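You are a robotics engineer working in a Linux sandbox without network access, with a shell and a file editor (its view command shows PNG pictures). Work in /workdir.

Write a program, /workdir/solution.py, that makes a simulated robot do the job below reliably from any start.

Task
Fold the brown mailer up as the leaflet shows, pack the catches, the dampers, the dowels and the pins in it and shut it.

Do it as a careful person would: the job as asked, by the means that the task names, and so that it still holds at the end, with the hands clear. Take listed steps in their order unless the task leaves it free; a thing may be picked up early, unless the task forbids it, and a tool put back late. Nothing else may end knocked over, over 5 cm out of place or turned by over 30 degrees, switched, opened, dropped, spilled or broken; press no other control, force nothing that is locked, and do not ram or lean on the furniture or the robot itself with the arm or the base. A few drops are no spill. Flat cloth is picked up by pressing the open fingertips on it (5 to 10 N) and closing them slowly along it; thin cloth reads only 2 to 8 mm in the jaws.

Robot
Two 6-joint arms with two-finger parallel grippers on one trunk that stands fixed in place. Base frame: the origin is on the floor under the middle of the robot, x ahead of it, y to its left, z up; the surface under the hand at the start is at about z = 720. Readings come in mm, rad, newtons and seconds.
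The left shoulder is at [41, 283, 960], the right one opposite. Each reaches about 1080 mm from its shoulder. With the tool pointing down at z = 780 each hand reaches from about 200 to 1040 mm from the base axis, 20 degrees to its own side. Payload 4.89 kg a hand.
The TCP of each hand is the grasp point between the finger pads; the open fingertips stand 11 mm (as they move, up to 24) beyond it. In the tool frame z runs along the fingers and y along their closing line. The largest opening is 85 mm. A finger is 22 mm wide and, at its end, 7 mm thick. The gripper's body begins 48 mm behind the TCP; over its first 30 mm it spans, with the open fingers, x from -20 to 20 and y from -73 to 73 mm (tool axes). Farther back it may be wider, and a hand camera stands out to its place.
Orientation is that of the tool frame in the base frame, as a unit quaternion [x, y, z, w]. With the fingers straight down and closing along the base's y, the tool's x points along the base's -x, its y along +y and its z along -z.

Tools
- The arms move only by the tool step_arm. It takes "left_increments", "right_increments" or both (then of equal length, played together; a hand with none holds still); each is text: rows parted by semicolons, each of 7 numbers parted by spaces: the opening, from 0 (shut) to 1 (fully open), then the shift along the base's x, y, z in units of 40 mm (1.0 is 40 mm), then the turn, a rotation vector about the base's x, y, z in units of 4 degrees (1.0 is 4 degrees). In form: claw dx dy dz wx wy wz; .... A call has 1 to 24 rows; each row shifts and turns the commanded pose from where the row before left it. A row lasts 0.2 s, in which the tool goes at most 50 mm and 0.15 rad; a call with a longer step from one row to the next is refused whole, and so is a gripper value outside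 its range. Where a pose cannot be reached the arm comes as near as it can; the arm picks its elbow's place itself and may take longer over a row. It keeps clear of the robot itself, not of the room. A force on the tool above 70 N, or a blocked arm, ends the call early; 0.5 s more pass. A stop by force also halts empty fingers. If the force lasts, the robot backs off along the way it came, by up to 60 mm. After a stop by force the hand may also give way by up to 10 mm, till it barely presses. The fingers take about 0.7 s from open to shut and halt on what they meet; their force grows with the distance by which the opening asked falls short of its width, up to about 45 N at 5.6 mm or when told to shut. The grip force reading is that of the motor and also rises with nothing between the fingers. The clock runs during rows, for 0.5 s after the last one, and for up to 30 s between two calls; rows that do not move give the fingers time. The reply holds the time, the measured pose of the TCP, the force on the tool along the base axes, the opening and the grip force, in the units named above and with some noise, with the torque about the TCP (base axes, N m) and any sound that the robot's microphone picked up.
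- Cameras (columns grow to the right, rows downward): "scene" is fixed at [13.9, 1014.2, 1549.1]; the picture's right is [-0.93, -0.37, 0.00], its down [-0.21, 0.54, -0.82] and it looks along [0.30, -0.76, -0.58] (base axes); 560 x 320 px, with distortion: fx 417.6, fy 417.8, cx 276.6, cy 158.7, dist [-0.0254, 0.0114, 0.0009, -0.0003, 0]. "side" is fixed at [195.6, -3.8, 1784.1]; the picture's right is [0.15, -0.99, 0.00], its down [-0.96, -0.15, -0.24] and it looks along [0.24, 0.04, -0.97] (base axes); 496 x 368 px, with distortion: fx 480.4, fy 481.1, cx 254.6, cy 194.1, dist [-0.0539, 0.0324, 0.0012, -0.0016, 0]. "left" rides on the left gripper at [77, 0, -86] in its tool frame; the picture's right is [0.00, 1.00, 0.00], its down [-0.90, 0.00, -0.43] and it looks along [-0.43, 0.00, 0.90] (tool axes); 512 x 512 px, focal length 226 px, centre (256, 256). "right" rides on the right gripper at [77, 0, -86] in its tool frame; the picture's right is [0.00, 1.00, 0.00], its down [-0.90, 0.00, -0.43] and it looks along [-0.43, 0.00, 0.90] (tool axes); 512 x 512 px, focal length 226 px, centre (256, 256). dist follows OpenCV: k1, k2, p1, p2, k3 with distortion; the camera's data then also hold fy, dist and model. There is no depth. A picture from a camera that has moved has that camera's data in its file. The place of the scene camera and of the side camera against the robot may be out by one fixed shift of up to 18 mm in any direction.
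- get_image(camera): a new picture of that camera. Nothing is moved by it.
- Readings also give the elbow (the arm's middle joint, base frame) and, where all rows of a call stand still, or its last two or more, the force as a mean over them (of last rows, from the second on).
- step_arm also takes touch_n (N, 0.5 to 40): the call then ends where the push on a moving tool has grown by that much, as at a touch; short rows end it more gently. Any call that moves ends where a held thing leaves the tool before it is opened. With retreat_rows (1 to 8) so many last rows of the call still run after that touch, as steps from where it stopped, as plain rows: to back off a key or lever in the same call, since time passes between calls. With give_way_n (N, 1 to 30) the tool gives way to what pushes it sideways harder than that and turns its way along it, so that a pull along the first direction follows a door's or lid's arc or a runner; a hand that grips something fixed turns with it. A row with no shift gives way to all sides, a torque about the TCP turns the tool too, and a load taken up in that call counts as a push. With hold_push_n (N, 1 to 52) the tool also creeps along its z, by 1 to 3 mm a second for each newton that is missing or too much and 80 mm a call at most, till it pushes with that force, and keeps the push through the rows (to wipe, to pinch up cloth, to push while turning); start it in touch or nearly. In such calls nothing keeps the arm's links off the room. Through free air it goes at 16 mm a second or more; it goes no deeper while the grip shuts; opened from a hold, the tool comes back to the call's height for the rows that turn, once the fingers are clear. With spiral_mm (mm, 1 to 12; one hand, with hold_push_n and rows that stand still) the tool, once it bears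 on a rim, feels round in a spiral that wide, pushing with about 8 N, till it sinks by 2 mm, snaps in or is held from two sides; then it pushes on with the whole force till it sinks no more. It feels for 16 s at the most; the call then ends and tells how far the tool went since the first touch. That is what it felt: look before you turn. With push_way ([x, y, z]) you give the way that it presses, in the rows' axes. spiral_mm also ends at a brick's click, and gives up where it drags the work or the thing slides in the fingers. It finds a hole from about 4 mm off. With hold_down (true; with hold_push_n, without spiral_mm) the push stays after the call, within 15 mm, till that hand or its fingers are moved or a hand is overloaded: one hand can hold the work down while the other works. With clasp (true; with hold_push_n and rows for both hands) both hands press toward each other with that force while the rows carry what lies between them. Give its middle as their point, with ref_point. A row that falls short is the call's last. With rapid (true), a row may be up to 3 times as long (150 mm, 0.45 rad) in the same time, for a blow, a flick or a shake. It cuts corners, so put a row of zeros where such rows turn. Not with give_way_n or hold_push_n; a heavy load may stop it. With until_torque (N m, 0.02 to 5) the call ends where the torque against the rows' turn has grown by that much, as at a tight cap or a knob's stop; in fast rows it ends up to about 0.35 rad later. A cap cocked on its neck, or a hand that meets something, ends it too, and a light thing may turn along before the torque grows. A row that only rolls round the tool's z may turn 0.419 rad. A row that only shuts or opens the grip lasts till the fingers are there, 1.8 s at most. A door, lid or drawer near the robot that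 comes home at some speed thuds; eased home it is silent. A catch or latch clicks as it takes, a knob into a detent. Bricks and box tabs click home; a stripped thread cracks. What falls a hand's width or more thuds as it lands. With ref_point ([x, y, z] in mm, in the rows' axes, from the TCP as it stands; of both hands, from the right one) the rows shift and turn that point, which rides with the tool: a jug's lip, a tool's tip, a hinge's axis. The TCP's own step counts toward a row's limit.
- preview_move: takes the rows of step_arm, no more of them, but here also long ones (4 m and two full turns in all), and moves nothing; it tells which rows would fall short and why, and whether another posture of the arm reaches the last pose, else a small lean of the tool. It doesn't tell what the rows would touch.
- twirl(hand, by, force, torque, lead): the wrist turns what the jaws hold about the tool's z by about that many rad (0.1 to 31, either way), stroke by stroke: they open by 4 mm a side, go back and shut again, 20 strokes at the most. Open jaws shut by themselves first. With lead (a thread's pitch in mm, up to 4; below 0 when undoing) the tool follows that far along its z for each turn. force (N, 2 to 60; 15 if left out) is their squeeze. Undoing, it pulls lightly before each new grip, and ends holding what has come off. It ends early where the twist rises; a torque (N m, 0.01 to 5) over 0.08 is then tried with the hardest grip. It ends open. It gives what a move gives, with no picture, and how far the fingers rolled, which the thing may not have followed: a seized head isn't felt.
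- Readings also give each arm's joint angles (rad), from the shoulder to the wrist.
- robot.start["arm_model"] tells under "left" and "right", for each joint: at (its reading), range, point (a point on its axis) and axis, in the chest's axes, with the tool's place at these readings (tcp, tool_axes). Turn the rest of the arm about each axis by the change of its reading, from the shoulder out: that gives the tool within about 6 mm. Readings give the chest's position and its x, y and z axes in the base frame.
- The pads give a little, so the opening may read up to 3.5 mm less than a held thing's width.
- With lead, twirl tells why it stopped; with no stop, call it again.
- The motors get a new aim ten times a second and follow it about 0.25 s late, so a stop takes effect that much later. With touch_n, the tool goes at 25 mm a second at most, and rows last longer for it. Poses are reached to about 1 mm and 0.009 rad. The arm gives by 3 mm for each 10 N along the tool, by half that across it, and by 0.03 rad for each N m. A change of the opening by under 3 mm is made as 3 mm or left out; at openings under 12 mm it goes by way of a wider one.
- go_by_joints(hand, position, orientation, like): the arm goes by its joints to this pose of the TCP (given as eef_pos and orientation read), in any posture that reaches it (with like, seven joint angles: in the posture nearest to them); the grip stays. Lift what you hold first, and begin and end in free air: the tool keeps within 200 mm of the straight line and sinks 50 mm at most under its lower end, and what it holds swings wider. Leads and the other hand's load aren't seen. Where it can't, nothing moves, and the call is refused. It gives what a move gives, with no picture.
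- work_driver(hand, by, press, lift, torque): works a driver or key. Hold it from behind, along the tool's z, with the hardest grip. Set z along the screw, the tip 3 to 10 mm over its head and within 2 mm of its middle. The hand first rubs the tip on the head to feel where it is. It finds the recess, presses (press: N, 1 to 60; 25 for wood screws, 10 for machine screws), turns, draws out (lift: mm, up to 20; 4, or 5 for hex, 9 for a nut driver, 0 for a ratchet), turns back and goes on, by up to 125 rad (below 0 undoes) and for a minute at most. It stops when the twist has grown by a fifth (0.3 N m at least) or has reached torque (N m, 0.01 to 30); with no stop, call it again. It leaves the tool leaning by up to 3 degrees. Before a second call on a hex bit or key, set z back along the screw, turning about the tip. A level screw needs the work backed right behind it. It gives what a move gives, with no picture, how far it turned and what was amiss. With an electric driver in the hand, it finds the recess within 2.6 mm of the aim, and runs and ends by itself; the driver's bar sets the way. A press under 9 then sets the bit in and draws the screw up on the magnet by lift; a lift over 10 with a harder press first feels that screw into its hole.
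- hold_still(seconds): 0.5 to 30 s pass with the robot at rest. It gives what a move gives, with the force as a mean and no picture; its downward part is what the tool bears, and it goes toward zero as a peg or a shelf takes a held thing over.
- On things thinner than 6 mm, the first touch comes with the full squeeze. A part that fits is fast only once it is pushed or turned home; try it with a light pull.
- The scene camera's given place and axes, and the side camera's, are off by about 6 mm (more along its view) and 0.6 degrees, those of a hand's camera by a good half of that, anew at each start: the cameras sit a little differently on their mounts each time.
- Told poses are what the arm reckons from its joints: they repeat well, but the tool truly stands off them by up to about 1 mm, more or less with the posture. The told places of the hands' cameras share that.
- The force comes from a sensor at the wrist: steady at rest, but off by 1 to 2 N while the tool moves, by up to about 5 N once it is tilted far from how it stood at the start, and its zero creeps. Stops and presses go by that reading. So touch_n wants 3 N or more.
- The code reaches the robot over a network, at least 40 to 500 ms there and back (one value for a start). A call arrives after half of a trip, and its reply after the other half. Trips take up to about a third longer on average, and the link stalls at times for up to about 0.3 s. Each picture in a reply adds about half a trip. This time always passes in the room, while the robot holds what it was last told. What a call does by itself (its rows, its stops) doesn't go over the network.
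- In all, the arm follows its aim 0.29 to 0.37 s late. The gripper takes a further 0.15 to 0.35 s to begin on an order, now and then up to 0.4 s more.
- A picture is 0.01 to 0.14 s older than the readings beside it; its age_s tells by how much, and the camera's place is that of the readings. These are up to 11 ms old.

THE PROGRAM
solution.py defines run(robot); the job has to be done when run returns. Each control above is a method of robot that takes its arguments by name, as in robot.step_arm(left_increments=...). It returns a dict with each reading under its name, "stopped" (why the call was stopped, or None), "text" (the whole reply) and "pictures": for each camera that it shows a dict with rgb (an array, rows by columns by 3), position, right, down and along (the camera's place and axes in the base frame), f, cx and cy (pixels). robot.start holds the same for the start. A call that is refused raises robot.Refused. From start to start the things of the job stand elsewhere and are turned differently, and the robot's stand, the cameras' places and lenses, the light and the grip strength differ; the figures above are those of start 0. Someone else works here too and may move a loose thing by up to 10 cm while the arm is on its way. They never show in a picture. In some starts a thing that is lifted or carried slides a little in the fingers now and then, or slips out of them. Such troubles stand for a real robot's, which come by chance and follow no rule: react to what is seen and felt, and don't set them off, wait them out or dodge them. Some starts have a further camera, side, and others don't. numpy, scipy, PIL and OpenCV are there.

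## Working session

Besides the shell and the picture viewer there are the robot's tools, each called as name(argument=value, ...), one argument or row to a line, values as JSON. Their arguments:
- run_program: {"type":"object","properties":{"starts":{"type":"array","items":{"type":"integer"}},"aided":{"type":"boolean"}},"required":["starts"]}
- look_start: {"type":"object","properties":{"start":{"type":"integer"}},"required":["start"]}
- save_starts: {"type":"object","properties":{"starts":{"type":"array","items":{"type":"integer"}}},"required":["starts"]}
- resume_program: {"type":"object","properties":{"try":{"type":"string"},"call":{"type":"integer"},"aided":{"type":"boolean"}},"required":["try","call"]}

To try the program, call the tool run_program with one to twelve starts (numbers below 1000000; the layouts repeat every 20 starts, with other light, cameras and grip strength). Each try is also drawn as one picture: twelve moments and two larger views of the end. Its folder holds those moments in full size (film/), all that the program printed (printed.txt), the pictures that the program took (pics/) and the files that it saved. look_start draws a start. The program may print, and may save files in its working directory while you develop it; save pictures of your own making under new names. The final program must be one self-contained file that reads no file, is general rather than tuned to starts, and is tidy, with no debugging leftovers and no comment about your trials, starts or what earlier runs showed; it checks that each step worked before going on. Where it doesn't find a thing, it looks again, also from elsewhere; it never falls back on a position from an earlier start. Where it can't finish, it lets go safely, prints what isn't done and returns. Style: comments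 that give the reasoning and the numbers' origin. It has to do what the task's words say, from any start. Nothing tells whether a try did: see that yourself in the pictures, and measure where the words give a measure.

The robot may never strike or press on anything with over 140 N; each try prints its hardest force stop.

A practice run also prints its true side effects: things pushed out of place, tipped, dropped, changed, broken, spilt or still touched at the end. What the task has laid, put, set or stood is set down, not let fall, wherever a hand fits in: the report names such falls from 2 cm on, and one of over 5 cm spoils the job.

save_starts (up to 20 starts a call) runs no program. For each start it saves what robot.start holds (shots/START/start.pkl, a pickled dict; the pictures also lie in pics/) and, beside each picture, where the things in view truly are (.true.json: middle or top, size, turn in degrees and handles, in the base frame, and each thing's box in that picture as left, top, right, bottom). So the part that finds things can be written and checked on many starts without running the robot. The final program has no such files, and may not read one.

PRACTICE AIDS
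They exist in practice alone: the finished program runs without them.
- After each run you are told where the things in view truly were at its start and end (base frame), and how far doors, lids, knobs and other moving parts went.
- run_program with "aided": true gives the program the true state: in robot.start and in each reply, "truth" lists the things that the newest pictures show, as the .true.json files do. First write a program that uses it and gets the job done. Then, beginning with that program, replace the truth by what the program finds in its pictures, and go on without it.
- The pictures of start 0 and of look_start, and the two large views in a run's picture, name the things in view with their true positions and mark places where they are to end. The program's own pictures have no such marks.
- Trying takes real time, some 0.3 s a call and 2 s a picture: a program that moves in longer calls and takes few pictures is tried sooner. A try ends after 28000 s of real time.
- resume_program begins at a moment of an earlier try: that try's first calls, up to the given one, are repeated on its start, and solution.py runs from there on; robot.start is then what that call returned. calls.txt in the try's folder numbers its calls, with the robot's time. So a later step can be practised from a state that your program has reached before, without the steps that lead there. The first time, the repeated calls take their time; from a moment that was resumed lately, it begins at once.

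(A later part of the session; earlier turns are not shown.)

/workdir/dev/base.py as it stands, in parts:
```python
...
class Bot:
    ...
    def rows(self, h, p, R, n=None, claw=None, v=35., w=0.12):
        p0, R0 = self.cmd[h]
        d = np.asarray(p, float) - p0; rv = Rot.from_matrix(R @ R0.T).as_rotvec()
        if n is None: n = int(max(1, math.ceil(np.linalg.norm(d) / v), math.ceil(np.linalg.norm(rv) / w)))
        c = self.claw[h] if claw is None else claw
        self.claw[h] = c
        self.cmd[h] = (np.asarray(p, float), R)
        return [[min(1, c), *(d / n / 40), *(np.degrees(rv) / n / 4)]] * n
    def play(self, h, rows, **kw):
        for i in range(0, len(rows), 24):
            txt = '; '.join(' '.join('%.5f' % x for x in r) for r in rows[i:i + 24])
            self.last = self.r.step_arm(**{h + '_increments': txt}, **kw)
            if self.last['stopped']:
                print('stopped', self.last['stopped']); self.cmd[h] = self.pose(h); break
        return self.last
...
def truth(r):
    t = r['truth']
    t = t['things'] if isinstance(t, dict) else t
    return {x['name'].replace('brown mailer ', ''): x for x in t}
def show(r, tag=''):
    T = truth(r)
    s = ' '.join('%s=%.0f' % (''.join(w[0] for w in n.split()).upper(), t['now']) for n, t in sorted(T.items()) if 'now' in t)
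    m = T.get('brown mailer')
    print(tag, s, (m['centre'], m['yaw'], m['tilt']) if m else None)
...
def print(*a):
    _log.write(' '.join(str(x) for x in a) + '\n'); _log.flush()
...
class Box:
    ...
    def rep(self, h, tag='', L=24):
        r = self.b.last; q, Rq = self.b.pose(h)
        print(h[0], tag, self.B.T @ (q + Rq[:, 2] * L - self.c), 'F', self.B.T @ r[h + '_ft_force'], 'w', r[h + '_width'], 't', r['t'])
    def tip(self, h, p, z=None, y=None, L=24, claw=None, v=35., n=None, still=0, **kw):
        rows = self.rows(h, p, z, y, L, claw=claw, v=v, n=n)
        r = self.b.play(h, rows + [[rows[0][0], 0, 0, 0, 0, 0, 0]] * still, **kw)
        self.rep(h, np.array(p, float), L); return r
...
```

run_program(
  starts=[1],
  aided=true,
)

```text
start 1: the program ran to its end; ended at 48 s after 29 calls; force stops 0; side effects: wr box is still touched; picture: runs/008_start1/film.png
truly, at the start (base frame, mm): brown mailer middle [507.0, -3.0, 721.0], turned -88.0 degrees; catches middle [620.0, 397.0, 729.0], turned 134.0 degrees; brown mailer inside top [511.0, -3.0, 723.0], turned -88.0 degrees; dampers middle [739.0, 194.0, 729.0], turned -147.0 degrees; dowels middle [759.0, -211.0, 729.0], turned 106.0 degrees; pins middle [666.0, -372.0, 729.0], turned 55.0 degrees; brown mailer right inner wall middle [512.0, -190.0, 721.0], turned to 0.0 degrees (shut 90.0, open 0.0); brown mailer right back ear middle [591.0, -119.0, 721.0], turned to 0.0 degrees (shut 90.0, open 0.0); brown mailer right wall top middle [512.0, -159.0, 721.0], turned to 0.0 degrees (shut 90.0, open 0.0); brown mailer right lid wing middle [672.0, -105.0, 721.0], turned to 0.0 degrees (shut 90.0, open 0.0); brown mailer right outer wall middle [511.0, -129.0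, 721.0], turned to -0.0 degrees (shut 90.0, open 0.0); brown mailer right front ear middle [430.0, -123.0, 721.0], turned to -0.0 degrees (shut 90.0, open 0.0); brown mailer back wall middle [589.0, 0.0, 721.0], turned to -0.0 degrees (shut 90.0, open 0.0); brown mailer left inner wall middle [501.0, 184.0, 721.0], turned to 0.0 degrees (shut 90.0, open 0.0); brown mailer lid middle [668.0, 2.0, 721.0], turned to -0.0 degrees (shut 90.0, open 0.0); brown mailer left back ear middle [584.0, 118.0, 721.0], turned to 0.0 degrees (shut 90.0, open 0.0)
truly, at the end (base frame, mm): brown mailer middle [508.0, -2.0, 721.0], turned -88.0 degrees; catches middle [620.0, 397.0, 729.0], turned 134.0 degrees; brown mailer inside top [512.0, -2.0, 723.0], turned -88.0 degrees; dampers middle [739.0, 194.0, 729.0], turned -147.0 degrees; dowels middle [759.0, -211.0, 729.0], turned 106.0 degrees; pins middle [666.0, -372.0, 729.0], turned 55.0 degrees; brown mailer left outer wall middle [504.0, 124.0, 722.0], turned to 0.0 degrees (shut 90.0, open 0.0); brown mailer right inner wall middle [514.0, -189.0, 722.0], turned to -0.1 degrees (shut 90.0, open 0.0); brown mailer left wall top middle [503.0, 155.0, 722.0], turned to -0.0 degrees (shut 90.0, open 0.0); brown mailer left front ear middle [424.0, 114.0, 722.0], turned to 0.0 degrees (shut 90.0, open 0.0); brown mailer left back ear middle [584.0, 119.0, 722.0], turned to 0.0 degrees (shut 90.0, open 0.0); brown mailer right wall top middle [513.0, -159.0, 722.0], turned to -0.3 degrees (shut 90.0, open 0.0); brown mailer front wall middle [427.0, -4.0, 722.0], turned to 0.1 degrees (shut 90.0, open 0.0); brown mailer back wall middle [590.0, 1.0, 721.0], turned to 0.0 degrees (shut 90.0, open 0.0); brown mailer left inner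 wall middle [502.0, 185.0, 722.0], turned to -0.0 degrees (shut 90.0, open 0.0); brown mailer right outer wall middle [512.0, -128.0, 722.0], turned to 0.3 degrees (shut 90.0, open 0.0)
truly, parts that move: brown mailer right inner wall turns from 90 (shut) to 0 (open) degrees: 0 at the start, -0.1 to 6.2 on the way, -0.1 at the end; brown mailer right back ear turns from 90 (shut) to 0 (open) degrees: 0 at the start, 0 to 0 on the way, 0 at the end; brown mailer right wall top turns from 90 (shut) to 0 (open) degrees: 0 at the start, -0.3 to 6.4 on the way, -0.3 at the end; brown mailer right lid wing turns from 90 (shut) to 0 (open) degrees: 0 at the start, 0 to 0 on the way, 0 at the end; brown mailer right outer wall turns from 90 (shut) to 0 (open) degrees: -0 at the start, -0 to 1.9 on the way, 0.3 at the end; brown mailer right front ear turns from 90 (shut) to 0 (open) degrees: -0 at the start, -0 to -0 on the way, -0 at the end; brown mailer back wall turns from 90 (shut) to 0 (open) degrees: -0 at the start, -0 to -0 on the way, 0 at the end; brown mailer left inner wall turns from 90 (shut) to 0 (open) degrees: 0 at the start, 0 to 0 on the way, -0 at the end
```

```bash
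cd /workdir; cat $(ls -d runs/* | tail -1)/log.txt
```

```text
l [-60.   0.  60.] [-60.1  -0.1  60.5] F [-0.1  0.6  0.7] w 0.0 t 3.5
r [229.   0.  60.] [228.7   0.4  60.5] F [-0.3 -0.1  0.6] w 0.0 t 7.2
[[ 0. -1.  0.]
 [-1. -0.  0.]
 [ 0.  0. -1.]] [[ 0.  1.  0.]
 [-1.  0. -0.]
 [-0.  0.  1.]]
l [-60.   0.  12.] [-60.   -0.4  12.3] F [0.4 0.8 0.7] w 0.0 t 8.4
l  [-60.    0.2   8.2] F [-0.8 -3.  19.3] w 0.0 t 10.8
r [229.   0.   3.] [228.3   0.1   3.6] F [-0.  -0.1  0.7] w 0.0 t 12.0
r [229.    0.    0.3] [228.4   0.2   0.8] F [-0.1  0.   0.5] w 0.0 t 13.0
r [224.    0.    0.3] [223.9   0.3   0.9] F [ 1.5 -0.1  0. ] w 0.0 t 14.5
r [223.    0.    0.3] [223.8   0.4   1.1] F [ 4.6  0.3 -0.1] w 0.0 t 15.9
r [222.    0.    0.3] [223.4   0.8   1.7] F [ 6.5 -0.4 -0.1] w 0.0 t 17.3
r [221.    0.    0.3] [223.3   1.    1.2] F [ 8.7 -0.4  1.4] w 0.0 t 18.8
r [220.5   0.    0.3] [222.8   0.9   1.3] F [9.4 0.4 0.1] w 0.0 t 20.2
r [220.5   0.    2.2] [222.8   0.7   2.4] F [ 9.1 -0.7  0. ] w 0.0 t 21.6
 BW=0 FW=0 LBE=0 LFE=0 LIW=-0 LOW=0 LWT=-0 RIW=0 ROW=1 RWT=0 ([508.0, -2.0, 721.0], -88.0, 0)
r [220.4   0.    4.2] [222.6   1.3   4.5] F [ 9.  -0.8 -0.2] w 0.0 t 23.3
 BW=0 FW=0 LBE=0 LFE=0 LIW=-0 LOW=0 LWT=-0 RIW=1 ROW=1 RWT=1 ([508.0, -2.0, 721.0], -88.0, 0)
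r [220.2   0.    8.1] [222.2   1.1   8.1] F [ 8.  -0.6  0.1] w 0.0 t 25.3
 BW=0 FW=0 LBE=0 LFE=0 LIW=-0 LOW=0 LWT=-0 RIW=3 ROW=1 RWT=3 ([508.0, -2.0, 721.0], -88.0, 0)
r [219.4   0.   15.8] [220.7   1.4  17.1] F [6.3 0.1 0.5] w 0.0 t 27.4
 BW=0 FW=0 LBE=0 LFE=0 LIW=-0 LOW=0 LWT=-0 RIW=6 ROW=2 RWT=6 ([508.0, -2.0, 721.0], -88.0, 0)
r [216.7   0.   29.2] [216.    0.8  29.6] F [ 0.2 -0.1 -0.5] w 0.0 t 29.9
 BW=0 FW=0 LBE=0 LFE=0 LIW=-0 LOW=0 LWT=-0 RIW=-0 ROW=0 RWT=-0 ([508.0, -2.0, 721.0], -88.0, 0)
r [212.4   0.   42.1] [211.7   0.5  42.6] F [ 0.   0.1 -0.4] w 0.0 t 32.4
 BW=0 FW=0 LBE=0 LFE=0 LIW=-0 LOW=0 LWT=-0 RIW=-0 ROW=0 RWT=-0 ([508.0, -2.0, 721.0], -88.0, 0)
r [205.6   0.   56. ] [205.2   1.3  56.9] F [ 0.3  0.2 -0.5] w 0.0 t 35.2
 BW=0 FW=0 LBE=0 LFE=0 LIW=-0 LOW=0 LWT=-0 RIW=-0 ROW=0 RWT=-0 ([508.0, -2.0, 721.0], -88.0, 0)
r [220.   0.  56.] [219.4   1.2  56.7] F [-0.3  0.2 -0.1] w 0.0 t 36.6
 BW=0 FW=0 LBE=0 LFE=0 LIW=-0 LOW=0 LWT=-0 RIW=-0 ROW=0 RWT=-0 ([508.0, -2.0, 721.0], -88.0, 0)
 BW=0 FW=0 LBE=0 LFE=0 LIW=-0 LOW=0 LWT=-0 RIW=-0 ROW=0 RWT=-0 ([508.0, -2.0, 721.0], -88.0, 0)
```

```bash
cd /workdir; cat >> dev/base.py <<'EOF'
def _path(self, h, pts, z=None, y=None, L=24, v=4., still=0, **kw):
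    rows = []
    for p in pts:
        rows += self.rows(h, p, z, y, L, v=v)
    r = self.b.play(h, rows + [[rows[0][0], 0, 0, 0, 0, 0, 0]] * still, **kw)
    self.rep(h, np.array(pts[-1], float), L); return r
Box.path = _path
sin = lambda a: math.sin(math.radians(a)); cos = lambda a: math.cos(math.radians(a)); tan = lambda a: math.tan(math.radians(a))
EOF
cat > dev/e3.py <<'EOF'
def run(robot):
    b = Bot(robot); X = Box(b, truth(robot.start)['brown mailer']); tip = X.tip
    pic = lambda tag='': show(robot.get_image(camera='right'), tag)
    zl = [0.6, 0, -1]
    tip('left', [-60, 25, 60], zl, [0, -1, 0], claw=0)
    tip('right', [45, -128, 60], [0, 0, -1], [-1, 0, 0], claw=0)
    tip('left', [-60, 25, 12])
    r = b.play('left', [[0,0,0,0,0,0,0]]*8, hold_push_n=20, hold_down=True, push_way=[0,0,-1]); X.rep('left')
    tip('right', [45, -128, 3]); tip('right', [45, -128, 0.0])
    for y in [-121, -120, -119, -118.3]:
        tip('right', [45, y, 0.0], still=2)
    r0 = 53.3
    arc = lambda a: [45, -54 - 11 - r0 * cos(a), r0 * sin(a)]
    X.path('right', [arc(a) for a in range(3, 31, 3)], still=2); pic('30')
    X.path('right', [arc(a) for a in range(33, 52, 3)], still=2); pic('51')
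    tip('right', [45, -125, 42], v=5); pic('rel')
    for th, zc in [(70, 15), (90, 30), (110, 35), (130, 25), (150, 20)]:
        tip('right', [45, -125, zc], v=10)
        y = -54 - 11 + ((zc - 1.35) * tan(th - 90) - 1.35 / cos(th - 90) if th > 90 else -55 * cos(th) - 1.35)
        tip('right', [45, y, zc], v=4, still=2); pic('held %d' % th)
        tip('right', [45, -125, zc], v=10); pic('rel')
        if th in (90, 130):
            b.last = robot.hold_still(seconds=20); pic('20s')
EOF
cat dev/base.py dev/e3.py > solution.py
```

```text
(no output)
```

run_program(
  starts=[1],
  aided=true,
)

```text
start 1: the program ran to its end; ended at 113 s after 46 calls; force stops 0; side effects: wr box is still touched; picture: runs/009_start1/film.png
truly, at the start (base frame, mm): brown mailer middle [507.0, -3.0, 721.0], turned -88.0 degrees; catches middle [620.0, 397.0, 729.0], turned 134.0 degrees; brown mailer inside top [511.0, -3.0, 723.0], turned -88.0 degrees; dampers middle [739.0, 194.0, 729.0], turned -147.0 degrees; dowels middle [759.0, -211.0, 729.0], turned 106.0 degrees; pins middle [666.0, -372.0, 729.0], turned 55.0 degrees; brown mailer right inner wall middle [512.0, -190.0, 721.0], turned to 0.0 degrees (shut 90.0, open 0.0); brown mailer right back ear middle [591.0, -119.0, 721.0], turned to 0.0 degrees (shut 90.0, open 0.0); brown mailer right wall top middle [512.0, -159.0, 721.0], turned to 0.0 degrees (shut 90.0, open 0.0); brown mailer right lid wing middle [672.0, -105.0, 721.0], turned to 0.0 degrees (shut 90.0, open 0.0); brown mailer right outer wall middle [511.0, -129.0, 721.0], turned to -0.0 degrees (shut 90.0, open 0.0); brown mailer right front ear middle [430.0, -123.0, 721.0], turned to -0.0 degrees (shut 90.0,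 open 0.0); brown mailer back wall middle [589.0, 0.0, 721.0], turned to -0.0 degrees (shut 90.0, open 0.0); brown mailer left inner wall middle [501.0, 184.0, 721.0], turned to 0.0 degrees (shut 90.0, open 0.0); brown mailer lid middle [668.0, 2.0, 721.0], turned to -0.0 degrees (shut 90.0, open 0.0); brown mailer left back ear middle [584.0, 118.0, 721.0], turned to 0.0 degrees (shut 90.0, open 0.0)
truly, at the end (base frame, mm): brown mailer middle [508.0, -3.0, 721.0], turned -88.0 degrees; catches middle [620.0, 397.0, 729.0], turned 134.0 degrees; brown mailer inside top [512.0, -3.0, 723.0], turned -88.0 degrees; dampers middle [739.0, 194.0, 729.0], turned -147.0 degrees; dowels middle [759.0, -211.0, 729.0], turned 106.0 degrees; pins middle [666.0, -372.0, 729.0], turned 55.0 degrees; brown mailer left outer wall middle [504.0, 123.0, 722.0], turned to 0.1 degrees (shut 90.0, open 0.0); brown mailer left back ear middle [585.0, 118.0, 722.0], turned to 0.0 degrees (shut 90.0, open 0.0); brown mailer front wall middle [427.0, -6.0, 722.0], turned to 1.2 degrees (shut 90.0, open 0.0); brown mailer left wall top middle [503.0, 154.0, 722.0], turned to -0.0 degrees (shut 90.0, open 0.0); brown mailer right front ear middle [432.0, -124.0, 722.0], turned to -0.0 degrees (shut 90.0, open 0.0); brown mailer back wall middle [590.0, 0.0, 721.0], turned to 0.0 degrees (shut 90.0, open 0.0); brown mailer left front ear middle [424.0, 113.0, 722.0], turned to 0.0 degrees (shut 90.0, open 0.0); brown mailer left inner wall middle [502.0, 184.0, 722.0], turned to -0.0 degrees (shut 90.0, open 0.0); brown mailer left lid wing middle [667.0, 109.0, 721.0], turned to 0.0 degrees (shut 90.0, open 0.0); brown mailer right outer wall middle [512.0, -129.0, 722.0], turned to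 0.0 degrees (shut 90.0, open 0.0)
truly, parts that move: brown mailer right inner wall turns from 90 (shut) to 0 (open) degrees: 0 at the start, 0 to 0 on the way, 0 at the end; brown mailer right back ear turns from 90 (shut) to 0 (open) degrees: 0 at the start, 0 to 0 on the way, 0 at the end; brown mailer right wall top turns from 90 (shut) to 0 (open) degrees: 0 at the start, 0 to 0 on the way, -0 at the end; brown mailer right lid wing turns from 90 (shut) to 0 (open) degrees: 0 at the start, 0 to 0 on the way, 0 at the end; brown mailer right outer wall turns from 90 (shut) to 0 (open) degrees: -0 at the start, -0 to 0.1 on the way, 0 at the end; brown mailer right front ear turns from 90 (shut) to 0 (open) degrees: -0 at the start, -0 to -0 on the way, -0 at the end; brown mailer back wall turns from 90 (shut) to 0 (open) degrees: -0 at the start, -0 to -0 on the way, 0 at the end; brown mailer left inner wall turns from 90 (shut) to 0 (open) degrees: 0 at the start, 0 to 0 on the way, -0 at the end
```

```bash
cd /workdir; cat $(ls -d runs/* | tail -1)/log.txt
```

```text
l [-60.  25.  60.] [-60.6  24.6  61. ] F [0.  0.6 0.7] w 0.0 t 3.5
r [  45. -128.   60.] [  44.6 -129.2   59.4] F [ 0.1 -0.3 -0.2] w 0.0 t 6.5
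l [-60.  25.  12.] [-60.8  24.8  12.5] F [-0.3  1.2  0.3] w 0.0 t 7.8
l  [-60.7  25.2   8.2] F [-0.3 -3.5 19.4] w 0.0 t 10.2
r [  45. -128.    3.] [  44.5 -128.9    2.4] F [-0.3 -0.1  0.1] w 0.0 t 11.4
r [  45. -128.    0.] [  44.4 -129.     0.1] F [ 0.2 -0.  -0.2] w 0.0 t 12.4
r [  45. -121.    0.] [  44.8 -121.9    0. ] F [-0.  -1.4  2. ] w 0.0 t 13.8
r [  45. -120.    0.] [  45.1 -120.7    0.1] F [-0.3 -0.7 -0.1] w 0.0 t 15.2
r [  45. -119.    0.] [  44.5 -119.7    0.1] F [ 0.6 -1.3 -0.2] w 0.0 t 16.7
r [  45.  -118.3    0. ] [  44.5 -119.7    0.1] F [ 0.3 -1.4  0.1] w 0.0 t 18.0
r [  45.  -111.2   26.6] [  45.2 -112.2   26.4] F [-0.1 -0.3 -0.4] w 0.0 t 21.2
30 BW=0 FW=1 LBE=0 LFE=0 LIW=-0 LLW=0 LOW=0 LWT=-0 RFE=0 ROW=0 ([508.0, -3.0, 721.0], -88.0, 0)
r [ 45.  -98.5  41.4] [ 45.1 -99.1  41.5] F [ 0.3  0.2 -0.1] w 0.0 t 24.1
51 BW=0 FW=1 LBE=0 LFE=0 LIW=-0 LLW=0 LOW=0 LWT=-0 RFE=0 ROW=0 ([508.0, -3.0, 721.0], -88.0, 0)
r [  45. -125.   42.] [  45.1 -125.5   41.3] F [-0.2  0.4  0. ] w 0.0 t 26.5
rel BW=0 FW=1 LBE=0 LFE=0 LIW=-0 LLW=0 LOW=0 LWT=-0 L=-0 RFE=0 ([508.0, -3.0, 721.0], -88.0, 0)
r [  45. -125.   15.] [  45.5 -125.4   14.5] F [-0.5 -0.2  0.4] w 0.0 t 28.2
r [ 45.  -85.2  15. ] [ 45.2 -85.5  14.8] F [ 0.1 -0.1 -0.1] w 0.0 t 31.4
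held 70 BW=0 FW=1 LBE=0 LFE=0 LIW=-0 LLW=0 LOW=0 LWT=-0 RFE=0 ROW=0 ([508.0, -3.0, 721.0], -88.0, 0)
r [  45. -125.   15.] [  45.5 -126.    14.5] F [-0.1  0.4 -0.3] w 0.0 t 33.4
rel BW=0 FW=1 LBE=0 LFE=0 LIW=-0 LLW=0 LOW=0 LWT=-0 RFE=0 ROW=0 ([508.0, -3.0, 721.0], -88.0, 0)
r [  45. -125.   30.] [  45.3 -125.9   29.9] F [-0.  -0.1 -0.6] w 0.0 t 35.0
r [ 45.  -66.4  30. ] [ 45.8 -67.3  29.5] F [-0.1 -0.3  0. ] w 0.0 t 39.2
held 90 BW=0 FW=1 LBE=0 LFE=0 LIW=-0 LOW=0 LWT=-0 RFE=0 ROW=0 RWT=-0 ([508.0, -3.0, 721.0], -88.0, 0)
r [  45. -125.   30.] [  45.7 -125.6   30. ] F [-0.1  0.4  0.2] w 0.0 t 41.5
rel BW=0 FW=1 LBE=0 LFE=0 LIW=-0 LLW=0 LOW=0 LWT=-0 L=-0 RFE=0 ([508.0, -3.0, 721.0], -88.0, 0)
20s BW=0 FW=1 LBE=0 LFE=0 LIW=-0 LLW=0 LOW=0 LWT=-0 L=-0 RFE=0 ([508.0, -3.0, 721.0], -88.0, 0)
r [  45. -125.   35.] [  45.9 -125.9   34.3] F [-0.4  0.5 -0.6] w 0.0 t 63.9
r [ 45.  -54.2  35. ] [ 46.3 -55.5  35.1] F [ 0.2 -0.4 -0.5] w 0.0 t 69.0
held 110 BW=0 FW=1 LBE=0 LFE=0 LIW=-0 LOW=0 LWT=-0 RFE=0 ROW=0 RWT=-0 ([508.0, -3.0, 721.0], -88.0, 0)
r [  45. -125.   35.] [  45.9 -126.5   35.1] F [-0.2  0.4 -0.1] w 0.0 t 71.8
rel BW=0 FW=1 LBE=0 LFE=0 LIW=-0 LLW=0 LOW=0 LWT=-0 L=-0 RFE=0 ([508.0, -3.0, 721.0], -88.0, 0)
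r [  45. -125.   25.] [  46.1 -126.5   25.3] F [-0.1  0.6  0. ] w 0.0 t 73.1
r [ 45.  -46.9  25. ] [ 47.  -47.7  24.5] F [-0.3 -0.1 -0.1] w 0.0 t 78.3
held 130 BW=0 FW=1 LBE=0 LFE=0 LIW=-0 LOW=0 LWT=-0 RFE=0 ROW=0 RWT=-0 ([508.0, -3.0, 721.0], -88.0, 0)
r [  45. -125.   25.] [  47.  -126.7   24.7] F [ 0.   0.4 -0.3] w 0.0 t 81.1
rel BW=0 FW=1 LBE=0 LFE=0 LIW=-0 LLW=0 LOW=0 LWT=-0 RFE=-0 ROW=0 ([508.0, -3.0, 721.0], -88.0, 0)
20s BW=0 FW=1 LBE=0 LFE=0 LIW=-0 LLW=0 LOW=0 LWT=-0 RFE=-0 ROW=0 ([508.0, -3.0, 721.0], -88.0, 0)
r [  45. -125.   20.] [  46.8 -126.5   19.8] F [ 0.3 -0.2  0.2] w 0.0 t 103.5
r [ 45.  -35.4  20. ] [ 47.2 -36.8  20.2] F [-0.2 -0.1 -0.1] w 0.0 t 110.1
held 150 BW=0 FW=1 LBE=0 LFE=0 LIW=-0 LOW=0 LWT=-0 RFE=-0 ROW=0 RWT=-0 ([508.0, -3.0, 721.0], -88.0, 0)
r [  45. -125.   20.] [  46.5 -126.    19.4] F [-0.1  0.7 -0.2] w 0.0 t 113.1
rel BW=0 FW=1 LBE=0 LFE=0 LIW=-0 LLW=0 LOW=0 LWT=-0 RFE=-0 ROW=0 ([508.0, -3.0, 721.0], -88.0, 0)
```

```bash
cd /workdir; python3 - <<'EOF'
s=open('dev/base.py').read()
s=s.replace("""        return [[min(1, c), *(d / n / 40), *(np.degrees(rv) / n / 4)]] * n""",
"""        tot = np.r_[d / 40, np.degrees(rv) / 4]
        cum = np.round(np.outer(np.arange(n + 1) / n, tot), 3)
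        self.cmd[h] = (p0 + cum[-1, :3] * 40, Rot.from_rotvec(np.radians(cum[-1, 3:] * 4)).as_matrix() @ R0)
        return [[min(1, c), *x] for x in np.diff(cum, axis=0)]""")
s+='''
def reach(w): return 24 - 56.7 + math.sqrt(57 ** 2 - (w / 2 - 6) ** 2)
'''
open('dev/base.py','w').write(s)
EOF
cat > dev/e3.py <<'EOF'
def run(robot):
    b = Bot(robot); X = Box(b, truth(robot.start)['brown mailer']); tip = X.tip
    pic = lambda tag='': show(robot.get_image(camera='right'), tag)
    zl = [0.6, 0, -1]
    tip('left', [-60, 45, 60], zl, [0, -1, 0], claw=60/85, L=reach(60))
    tip('right', [45, -128, 60], [0, 0, -1], [-1, 0, 0], claw=0)
    tip('left', [-60, 45, 12], L=reach(60))
    r = b.play('left', [[60/85,0,0,0,0,0,0]]*8, hold_push_n=25, hold_down=True, push_way=[0,0,-1]); X.rep('left', L=reach(60))
    tip('right', [45, -128, 3]); tip('right', [45, -128, 0.0])
    for y in np.arange(-122, -110, 1.):
        r = tip('right', [45, y, 0.0], still=2)
        if (X.B.T @ r['right_ft_force'])[1] < -5: break
    r0 = -y - 65
    arc = lambda a: [45, -54 - 11 - r0 * cos(a), r0 * sin(a)]
    X.path('right', [arc(a) for a in range(3, 16, 3)], still=2); pic('15')
    X.path('right', [arc(a) for a in range(18, 31, 3)], still=2); pic('30')
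    X.path('right', [arc(a) for a in range(33, 52, 3)], still=2); pic('51')
    tip('right', [45, -125, 42], v=5); pic('rel')
    for th, zc in [(70, 10), (90, 30), (110, 35), (130, 25), (150, 20)]:
        tip('right', [45, -125, zc], v=10)
        y = -54 - 11 + ((zc - 1.35) * tan(th - 90) - 1.35 / cos(th - 90) if th > 90 else -55 * cos(th) - 1.35)
        tip('right', [45, y, zc], v=4, still=2); pic('held %d' % th)
        tip('right', [45, -125, zc], v=10); pic('rel')
        if th in (90, 130):
            b.last = robot.hold_still(seconds=20); pic('20s')
EOF
cat dev/base.py dev/e3.py > solution.py
```

```text
(no output)
```

run_program(
  starts=[1],
  aided=true,
)

```text
start 1: the program ran to its end; ended at 119 s after 50 calls; force stops 0; side effects: wr box is still touched; wr box back is still touched; picture: runs/010_start1/film.png
truly, at the start (base frame, mm): brown mailer middle [507.0, -3.0, 721.0], turned -88.0 degrees; catches middle [620.0, 397.0, 729.0], turned 134.0 degrees; brown mailer inside top [511.0, -3.0, 723.0], turned -88.0 degrees; dampers middle [739.0, 194.0, 729.0], turned -147.0 degrees; dowels middle [759.0, -211.0, 729.0], turned 106.0 degrees; pins middle [666.0, -372.0, 729.0], turned 55.0 degrees; brown mailer right inner wall middle [512.0, -190.0, 721.0], turned to 0.0 degrees (shut 90.0, open 0.0); brown mailer right back ear middle [591.0, -119.0, 721.0], turned to 0.0 degrees (shut 90.0, open 0.0); brown mailer right wall top middle [512.0, -159.0, 721.0], turned to 0.0 degrees (shut 90.0, open 0.0); brown mailer right lid wing middle [672.0, -105.0, 721.0], turned to 0.0 degrees (shut 90.0, open 0.0); brown mailer right outer wall middle [511.0, -129.0, 721.0], turned to -0.0 degrees (shut 90.0,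 open 0.0); brown mailer right front ear middle [430.0, -123.0, 721.0], turned to -0.0 degrees (shut 90.0, open 0.0); brown mailer back wall middle [589.0, 0.0, 721.0], turned to -0.0 degrees (shut 90.0, open 0.0); brown mailer left inner wall middle [501.0, 184.0, 721.0], turned to 0.0 degrees (shut 90.0, open 0.0); brown mailer lid middle [668.0, 2.0, 721.0], turned to -0.0 degrees (shut 90.0, open 0.0); brown mailer left back ear middle [584.0, 118.0, 721.0], turned to 0.0 degrees (shut 90.0, open 0.0)
truly, at the end (base frame, mm): brown mailer middle [508.0, -3.0, 721.0], turned -88.0 degrees; catches middle [620.0, 397.0, 729.0], turned 134.0 degrees; brown mailer inside top [512.0, -3.0, 723.0], turned -88.0 degrees; dampers middle [739.0, 194.0, 729.0], turned -147.0 degrees; dowels middle [759.0, -211.0, 729.0], turned 106.0 degrees; pins middle [666.0, -372.0, 729.0], turned 55.0 degrees; brown mailer left back ear middle [584.0, 118.0, 722.0], turned to 0.1 degrees (shut 90.0, open 0.0); brown mailer left outer wall middle [504.0, 123.0, 722.0], turned to 0.1 degrees (shut 90.0, open 0.0); brown mailer front wall middle [427.0, -6.0, 722.0], turned to 1.1 degrees (shut 90.0, open 0.0); brown mailer back wall middle [590.0, 0.0, 721.0], turned to 0.0 degrees (shut 90.0, open 0.0); brown mailer right front ear middle [432.0, -124.0, 722.0], turned to -0.0 degrees (shut 90.0, open 0.0); brown mailer left wall top middle [503.0, 154.0, 722.0], turned to -0.0 degrees (shut 90.0, open 0.0); brown mailer left lid wing middle [667.0, 110.0, 722.0], turned to 0.1 degrees (shut 90.0, open 0.0); brown mailer left inner wall middle [502.0, 184.0, 722.0], turned to -0.0 degrees (shut 90.0, open 0.0); brown mailer left front ear middle [424.0, 113.0, 722.0], turned to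 0.0 degrees (shut 90.0, open 0.0); brown mailer lid middle [670.0, 3.0, 721.0], turned to 0.0 degrees (shut 90.0, open 0.0)
truly, parts that move: brown mailer right inner wall turns from 90 (shut) to 0 (open) degrees: 0 at the start, 0 to 0 on the way, 0 at the end; brown mailer right back ear turns from 90 (shut) to 0 (open) degrees: 0 at the start, 0 to 0 on the way, 0 at the end; brown mailer right wall top turns from 90 (shut) to 0 (open) degrees: 0 at the start, 0 to 0 on the way, -0 at the end; brown mailer right lid wing turns from 90 (shut) to 0 (open) degrees: 0 at the start, 0 to 0 on the way, 0 at the end; brown mailer right outer wall turns from 90 (shut) to 0 (open) degrees: -0 at the start, -0 to 0.2 on the way, 0.1 at the end; brown mailer right front ear turns from 90 (shut) to 0 (open) degrees: -0 at the start, -0 to -0 on the way, -0 at the end; brown mailer back wall turns from 90 (shut) to 0 (open) degrees: -0 at the start, -0 to -0 on the way, 0 at the end; brown mailer left inner wall turns from 90 (shut) to 0 (open) degrees: 0 at the start, 0 to 0 on the way, -0 at the end
```

```bash
cd /workdir; cat $(ls -d runs/* | tail -1)/log.txt | sed -E 's/ [A-Z]+=-?0\b//g'
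```

```text
l [-60.  45.  60.] [-59.7  44.5  60.1] F [0.  0.7 0.6] w 60.4 t 3.8
r [  45. -128.   60.] [  44.6 -129.    59. ] F [0.1 0.1 0.1] w 0.0 t 6.7
l [-60.  45.  12.] [-59.5  44.7  12.1] F [-0.2  0.8  0.7] w 60.4 t 7.9
l  [-59.5  45.7   7.6] F [-0.  -3.7 25.6] w 61.9 t 11.0
r [  45. -128.    3.] [  44.7 -129.2    2.9] F [0.1 0.1 0. ] w 0.0 t 12.1
r [  45. -128.    0.] [  44.5 -128.7   -0.1] F [-0.2  0.2  0.7] w 0.0 t 13.2
r [  45. -122.    0.] [  45.  -123.2    0. ] F [-0.3 -0.2  0.2] w 0.0 t 14.6
r [  45. -121.    0.] [  44.5 -121.9    0. ] F [ 0.1 -0.4 -0.2] w 0.0 t 16.0
r [  45. -120.    0.] [  44.4 -121.1    0.2] F [-0.3 -1.3  1.9] w 0.0 t 17.4
r [  45. -119.    0.] [  44.8 -120.     0. ] F [-0.1 -0.5  0. ] w 0.0 t 18.8
r [  45. -118.    0.] [  44.8 -119.9   -0.2] F [-0.  -3.4  2. ] w 0.0 t 20.2
r [  45. -117.    0.] [  45.4 -119.     0. ] F [ 0.4 -5.1  0.8] w 0.0 t 21.6
r [  45.  -115.2   13.5] [  44.9 -115.9   13.1] F [-0.2  0.1  0.1] w 0.0 t 23.8
15 FW=1 ([508.0, -3.0, 721.0], -88.0, 0)
r [  45. -110.   26.] [  44.8 -110.6   25.7] F [-0.3 -0.4 -0.6] w 0.0 t 26.3
30 FW=1 ([508.0, -3.0, 721.0], -88.0, 0)
r [ 45.  -97.7  40.4] [ 45.5 -98.2  40.1] F [-0.1 -0.1 -0.5] w 0.0 t 29.3
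51 FW=1 ([508.0, -3.0, 721.0], -88.0, 0)
r [  45. -125.   42.] [  45.8 -125.7   41.3] F [-0.1  0.3  0. ] w 0.0 t 31.6
rel FW=1 ([508.0, -3.0, 721.0], -88.0, 0)
r [  45. -125.   10.] [  45.4 -126.    10.5] F [-0.1  0.1  0.2] w 0.0 t 33.5
r [ 45.  -85.2  10. ] [ 45.3 -86.1   9.4] F [-0.1 -0.2  0.1] w 0.0 t 36.8
held 70 FW=1 ([508.0, -3.0, 721.0], -88.0, 0)
r [  45. -125.   10.] [  45.4 -125.1    9.5] F [-0.5  0.3  0.2] w 0.0 t 38.6
rel FW=1 ([508.0, -3.0, 721.0], -88.0, 0)
r [  45. -125.   30.] [  45.4 -126.2   29.4] F [-0.2 -0.1 -0.2] w 0.0 t 40.4
r [ 45.  -66.4  30. ] [ 45.5 -67.   30.1] F [ 0.4 -0.4  0.3] w 0.0 t 44.6
held 90 FW=1 ([508.0, -3.0, 721.0], -88.0, 0)
r [  45. -125.   30.] [  45.2 -126.1   29.9] F [-0.3  0.3 -0.5] w 0.0 t 46.9
rel FW=1 ([508.0, -3.0, 721.0], -88.0, 0)
20s FW=1 ([508.0, -3.0, 721.0], -88.0, 0)
r [  45. -125.   35.] [  45.4 -126.5   35. ] F [-0.3  0.2 -0.6] w 0.0 t 69.2
r [ 45.  -54.2  35. ] [ 45.1 -55.5  34.6] F [-0.1 -0.5  0.1] w 0.0 t 74.0
held 110 FW=1 ([508.0, -3.0, 721.0], -88.0, 0)
r [  45. -125.   35.] [  45.2 -125.6   34.6] F [-0.4  0.4 -0.3] w 0.0 t 76.8
rel FW=1 ([508.0, -3.0, 721.0], -88.0, 0)
r [  45. -125.   25.] [  45.3 -125.6   25.3] F [-0.3  0.2  0.2] w 0.0 t 78.3
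r [ 45.  -46.9  25. ] [ 45.  -48.4  25.1] F [-0.2 -0.1 -0.2] w 0.0 t 83.5
held 130 FW=1 ([508.0, -3.0, 721.0], -88.0, 0)
r [  45. -125.   25.] [  45.6 -125.8   25. ] F [-0.1  0.6 -0.1] w 0.0 t 86.2
rel FW=1 ([508.0, -3.0, 721.0], -88.0, 0)
20s FW=1 ([508.0, -3.0, 721.0], -88.0, 0)
r [  45. -125.   20.] [  45.7 -126.5   19.6] F [-0.3  0.1 -0.1] w 0.0 t 108.6
r [ 45.  -35.4  20. ] [ 45.2 -36.3  20. ] F [-0.2 -0.5 -0.2] w 0.0 t 115.3
held 150 FW=1 ([508.0, -3.0, 721.0], -88.0, 0)
r [  45. -125.   20.] [  45.3 -126.3   19.6] F [-0.1  0.8 -0.2] w 0.0 t 118.2
rel FW=1 ([508.0, -3.0, 721.0], -88.0, 0)
```

```bash
cd /workdir; cat > dev/e3.py <<'EOF'
def run(robot):
    b = Bot(robot); X = Box(b, truth(robot.start)['brown mailer']); tip = X.tip
    pic = lambda tag='': show(robot.get_image(camera='right'), tag)
    zl = [0.6, 0, -1]
    tip('left', [-50, 30, 60], zl, [0, -1, 0], claw=60/85, L=reach(60))
    tip('right', [35, -128, 60], [0, 0, -1], [-1, 0, 0], claw=0)
    tip('left', [-50, 30, 12], L=reach(60))
    r = b.play('left', [[60/85,0,0,0,0,0,0]]*8, hold_push_n=35, hold_down=True, push_way=[0,0,-1]); X.rep('left', L=reach(60))
    for name, z, yy, w, off, z0, F in [('narrow', [0,0,-1], [-1,0,0], 0, -11, 0, 9), ('narrow high', [0,0,-1], [-1,0,0], 0, -11, 1.2, 9),
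                                    ('inner', [0,0.1,-1], [0,-1,0], 45, 22.5, 2.8, 5), ('inner', [0,0.2,-1], [0,-1,0], 45, 22.5, 5.5, 5)]:
        print('---', name)
        L = reach(w)
        tip('right', [35, -116 + off, 20], z, yy, claw=w / 85, L=L, still=4)
        tip('right', [35, -116 + off, z0 + 3], L=L); tip('right', [35, -116 + off, z0], L=L, v=1, still=2)
        for y in np.arange(-110, -100, 1.) + off:
            rows = X.rows('right', [35, y, z0], L=L)
            r = b.play('right', rows + [[w/85,0,0,0,0,0,0]] * 2)
            if (X.B.T @ r['right_ft_force'])[1] < -F: break
        X.rep('right', y, L)
        for h in [1, 2, 3.5, 6, 10]:
            tip('right', [35, y + 55 - math.sqrt(55 ** 2 - h * h), z0 + h], L=L, still=2, v=1)
            if h in (2, 10): pic()
        tip('right', [35, -116 + off, 12], L=L); pic('rel')
        tip('right', [35, -116 + off, 20], L=L)
EOF
cat dev/base.py dev/e3.py > solution.py
```

```text
(no output)
```

run_program(
  starts=[1],
  aided=true,
)

```text
start 1: the program ran to its end; ended at 116 s after 82 calls; force stops 0; side effects: wr box is still touched; wr box back is still touched; picture: runs/011_start1/film.png
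truly, at the start (base frame, mm): brown mailer middle [507.0, -3.0, 721.0], turned -88.0 degrees; catches middle [620.0, 397.0, 729.0], turned 134.0 degrees; brown mailer inside top [511.0, -3.0, 723.0], turned -88.0 degrees; dampers middle [739.0, 194.0, 729.0], turned -147.0 degrees; dowels middle [759.0, -211.0, 729.0], turned 106.0 degrees; pins middle [666.0, -372.0, 729.0], turned 55.0 degrees; brown mailer right inner wall middle [512.0, -190.0, 721.0], turned to 0.0 degrees (shut 90.0, open 0.0); brown mailer right back ear middle [591.0, -119.0, 721.0], turned to 0.0 degrees (shut 90.0, open 0.0); brown mailer right wall top middle [512.0, -159.0, 721.0], turned to 0.0 degrees (shut 90.0, open 0.0); brown mailer right lid wing middle [672.0, -105.0, 721.0], turned to 0.0 degrees (shut 90.0, open 0.0); brown mailer right outer wall middle [511.0, -129.0, 721.0], turned to -0.0 degrees (shut 90.0, open 0.0); brown mailer right front ear middle [430.0, -123.0, 721.0], turned to -0.0 degrees (shut 90.0, open 0.0); brown mailer back wall middle [589.0, 0.0, 721.0], turned to -0.0 degrees (shut 90.0, open 0.0); brown mailer left inner wall middle [501.0, 184.0, 721.0], turned to 0.0 degrees (shut 90.0, open 0.0); brown mailer lid middle [668.0, 2.0, 721.0], turned to -0.0 degrees (shut 90.0, open 0.0); brown mailer left back ear middle [584.0, 118.0, 721.0], turned to 0.0 degrees (shut 90.0, open 0.0)
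truly, at the end (base frame, mm): brown mailer middle [510.0, -3.0, 721.0], turned -88.0 degrees; catches middle [620.0, 397.0, 729.0], turned 134.0 degrees; brown mailer inside top [514.0, -3.0, 723.0], turned -88.0 degrees; dampers middle [739.0, 194.0, 729.0], turned -147.0 degrees; dowels middle [759.0, -211.0, 729.0], turned 106.0 degrees; pins middle [666.0, -372.0, 729.0], turned 55.0 degrees; brown mailer front wall middle [429.0, -6.0, 722.0], turned to 0.1 degrees (shut 90.0, open 0.0); brown mailer left outer wall middle [504.0, 123.0, 722.0], turned to 0.1 degrees (shut 90.0, open 0.0); brown mailer left back ear middle [585.0, 119.0, 722.0], turned to 0.1 degrees (shut 90.0, open 0.0); brown mailer back wall middle [591.0, 1.0, 721.0], turned to 0.0 degrees (shut 90.0, open 0.0); brown mailer right front ear middle [435.0, -125.0, 722.0], turned to -0.0 degrees (shut 90.0, open 0.0); brown mailer left wall top middle [503.0, 154.0, 722.0], turned to -0.0 degrees (shut 90.0, open 0.0); brown mailer left front ear middle [425.0, 112.0, 722.0], turned to 0.0 degrees (shut 90.0, open 0.0); brown mailer left inner wall middle [502.0, 184.0, 722.0], turned to -0.0 degrees (shut 90.0, open 0.0); brown mailer left lid wing middle [667.0, 111.0, 722.0], turned to 0.0 degrees (shut 90.0, open 0.0); brown mailer right outer wall middle [515.0, -129.0, 722.0], turned to 0.0 degrees (shut 90.0, open 0.0)
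truly, parts that move: brown mailer right inner wall turns from 90 (shut) to 0 (open) degrees: 0 at the start, 0 to 0 on the way, 0 at the end; brown mailer right back ear turns from 90 (shut) to 0 (open) degrees: 0 at the start, 0 to 0 on the way, 0 at the end; brown mailer right wall top turns from 90 (shut) to 0 (open) degrees: 0 at the start, 0 to 0 on the way, 0 at the end; brown mailer right lid wing turns from 90 (shut) to 0 (open) degrees: 0 at the start, 0 to 0 on the way, 0 at the end; brown mailer right outer wall turns from 90 (shut) to 0 (open) degrees: -0 at the start, -0 to -0 on the way, 0 at the end; brown mailer right front ear turns from 90 (shut) to 0 (open) degrees: -0 at the start, -0 to -0 on the way, -0 at the end; brown mailer back wall turns from 90 (shut) to 0 (open) degrees: -0 at the start, -0 to -0 on the way, 0 at the end; brown mailer left inner wall turns from 90 (shut) to 0 (open) degrees: 0 at the start, 0 to 0 on the way, -0 at the end
```

```bash
cd /workdir; cat $(ls -d runs/* | tail -1)/log.txt | sed -E 's/ [A-Z]+=-?0\b//g' | grep -v ' 20\. *\] \['
```

```text
l [-50.  30.  60.] [-50.2  30.1  60.2] F [0.  0.5 0.3] w 60.4 t 3.5
r [  35. -128.   60.] [  34.6 -128.4   59.3] F [0.2 0.4 0.3] w 0.0 t 6.6
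l [-50.  30.  12.] [-50.1  30.2  12.6] F [0.  0.4 0.1] w 60.4 t 7.9
l  [-50.1  31.1   7.4] F [-1.5 -6.1 36.3] w 61.9 t 10.3
--- narrow
r [  35. -127.    3.] [  35.1 -127.7    2.9] F [-0.1 -0.2  0.1] w 0.0 t 13.3
r [  35. -127.    0.] [  35.1 -127.5   -0.1] F [-0.1  0.3  0.7] w 0.0 t 15.4
r -115.0 [  35.5 -119.2   -0.1] F [ 1.2 -9.3  4.1] w 0.0 t 25.3
r [  35. -115.    1.] [  35.6 -119.    -0.1] F [ 0.8 -8.2  1.5] w 0.0 t 26.7
r [  35. -115.    2.] [  35.8 -118.6    0.4] F [ 0.5 -7.6 -0.9] w 0.0 t 28.2
 ([508.0, -3.0, 721.0], -88.0, 0)
r [  35.  -114.9    3.5] [  35.9 -118.4    1.8] F [ 0.5 -7.2 -1.1] w 0.0 t 30.1
r [  35.  -114.7    6. ] [  35.9 -118.2    4.2] F [ 0.5 -7.1 -1.8] w 0.0 t 31.9
r [  35.  -114.1   10. ] [  35.7 -117.2    7.7] F [ 0.4 -7.4 -2.2] w 0.0 t 34.1
 FW=7 ([509.0, -3.0, 721.0], -88.0, 0)
r [  35. -127.   12.] [  35.5 -128.2   11.7] F [-0.4  0.6 -0.3] w 0.0 t 35.5
rel ([509.0, -3.0, 721.0], -88.0, 0)
--- narrow high
r [  35.  -127.     4.2] [  35.4 -127.8    4.2] F [-0.2 -0.2  0.3] w 0.0 t 39.7
r [  35.  -127.     1.2] [  35.5 -127.6    0.7] F [-0.1  0.5  0.4] w 0.0 t 41.7
r -113.0 [  35.2 -117.6    0.3] F [-0.4 -9.1  1.4] w 0.0 t 54.4
r [  35.  -113.     2.2] [  35.6 -117.2    0.8] F [ 0.5 -8.1  0.1] w 0.0 t 55.8
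r [  35.  -113.     3.2] [  35.6 -117.     2. ] F [ 0.6 -7.6 -0.2] w 0.0 t 57.3
 FW=2 ([509.0, -3.0, 721.0], -88.0, 0)
r [  35.  -112.9    4.7] [  35.8 -116.9    3.2] F [ 0.5 -7.5 -1.8] w 0.0 t 59.3
r [  35.  -112.7    7.2] [  35.7 -116.5    5.4] F [ 0.9 -7.2 -1.7] w 0.0 t 61.1
r [  35.  -112.1   11.2] [  35.8 -116.1    9.4] F [ 0.5 -7.3 -1.6] w 0.0 t 63.3
 FW=9 ([510.0, -3.0, 721.0], -87.0, 0)
r [  35. -127.   12.] [  35.1 -128.    11.6] F [-0.5  0.2 -0.2] w 0.0 t 64.6
rel ([510.0, -3.0, 721.0], -87.0, 0)
--- inner
r [ 35.  -93.5   5.8] [ 35.3 -95.4   5. ] F [-0.3 -0.1  0.1] w 45.1 t 71.6
r [ 35.  -93.5   2.8] [ 35.2 -95.    1.4] F [-0.9 -0.2  0. ] w 45.1 t 73.6
r -87.5 [ 35.5 -93.9   1.1] F [ -1.1 -13.1   1.7] w 46.8 t 75.0
r [ 35.  -87.5   3.8] [ 35.5 -93.9   1.1] F [ -1.3 -12.3   0. ] w 46.4 t 76.4
r [ 35.  -87.5   4.8] [ 35.5 -93.9   1.2] F [ -1.6 -11.9  -2.9] w 46.4 t 77.8
 ([510.0, -3.0, 721.0], -88.0, 0)
r [ 35.  -87.4   6.3] [ 35.5 -93.9   1.2] F [ -1.6 -11.3  -5.5] w 46.4 t 79.8
r [ 35.  -87.2   8.8] [ 35.4 -88.4   7.9] F [-0.4  0.1 -1. ] w 45.1 t 81.6
r [ 35.  -86.6  12.8] [ 35.  -88.   11.3] F [-0.4 -0.1 -0.5] w 45.1 t 83.8
 ([510.0, -3.0, 721.0], -88.0, 0)
r [ 35.  -93.5  12. ] [ 35.3 -94.4  10.8] F [-0.4 -0.1 -0.2] w 45.1 t 85.2
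rel ([510.0, -3.0, 721.0], -88.0, 0)
--- inner
r [ 35.  -93.5   8.5] [ 34.7 -95.3   7.2] F [-0.8 -0.4 -0.8] w 45.1 t 89.4
r [ 35.  -93.5   5.5] [ 35.1 -94.8   4.6] F [-1.2 -0.3 -0.6] w 45.1 t 91.2
r -79.5 [ 35.4 -82.8   5. ] F [-2.2 -5.9  2.5] w 45.6 t 103.9
r [ 35.  -79.5   6.5] [ 35.5 -82.9   5.1] F [-2.2 -4.1 -0.3] w 45.6 t 105.5
r [ 35.  -79.5   7.5] [ 35.4 -82.8   5.5] F [-0.6 -4.6 -1.6] w 45.6 t 107.2
 ([510.0, -3.0, 721.0], -88.0, 0)
r [ 35.  -79.4   9. ] [ 35.4 -82.7   7.2] F [-2.  -3.  -2.2] w 45.1 t 109.1
r [ 35.  -79.2  11.5] [ 35.3 -82.5   8.9] F [-1.9 -3.4 -2.7] w 45.6 t 111.0
r [ 35.  -78.6  15.5] [ 35.1 -82.   12.4] F [-0.4 -4.6 -2.9] w 45.6 t 113.2
 FW=7 ([510.0, -3.0, 721.0], -88.0, 0)
r [ 35.  -93.5  12. ] [ 35.6 -94.7  10.7] F [-1.  -0.2 -1. ] w 45.1 t 114.4
rel ([510.0, -3.0, 721.0], -88.0, 0)
```

```bash
cd /workdir; cat > dev/e3.py <<'EOF'
def run(robot):
    b = Bot(robot); X = Box(b, truth(robot.start)['brown mailer']); tip = X.tip
    pic = lambda tag='': show(robot.get_image(camera='right'), tag)
    zl = [0.6, 0, -1]
    tip('left', [-50, 45, 60], zl, [0, -1, 0], claw=60/85, L=reach(60))
    tip('right', [35, -128, 60], [0, 0, -1], [-1, 0, 0], claw=0)
    tip('left', [-50, 45, 12], L=reach(60))
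    r = b.play('left', [[60/85,0,0,0,0,0,0]]*8, hold_push_n=35, hold_down=True, push_way=[0,0,-1]); X.rep('left', L=reach(60))
    tip('right', [35, -124, 3]); tip('right', [35, -124, 0.5])
    for y in np.arange(-118, -105, 1.):
        r = b.play('right', X.rows('right', [35, y, 0.5]) + [[0]*7]*2)
        if (X.B.T @ r['right_ft_force'])[1] < -10: break
    X.rep('right', y)
    r0 = -y - 65
    arc = lambda a: [35, -54 - 11 - r0 * cos(a), 0.5 + 54 * sin(a)]
    for a0 in (0, 10, 20, 30, 40):
        X.path('right', [arc(a) for a in (a0 + 3, a0 + 6, a0 + 10)], still=3); pic(str(a0 + 10))
    tip('right', [35, -125, 42], v=5); pic('rel')
    for th, zc in [(70, 8), (90, 30), (110, 35), (130, 25), (150, 20)]:
        tip('right', [35, -125, zc], v=10)
        y = -54 - 11 + ((zc - 1.35) * tan(th - 90) - 1.35 / cos(th - 90) if th > 90 else -55 * cos(th) - 1.35)
        tip('right', [35, y, zc], v=4, still=3); pic('held %d' % th)
        tip('right', [35, -125, zc], v=10, still=3); pic('rel')
        if th in (90, 130):
            b.last = robot.hold_still(seconds=20); pic('20s')
EOF
cat dev/base.py dev/e3.py > solution.py
```

```text
(no output)
```

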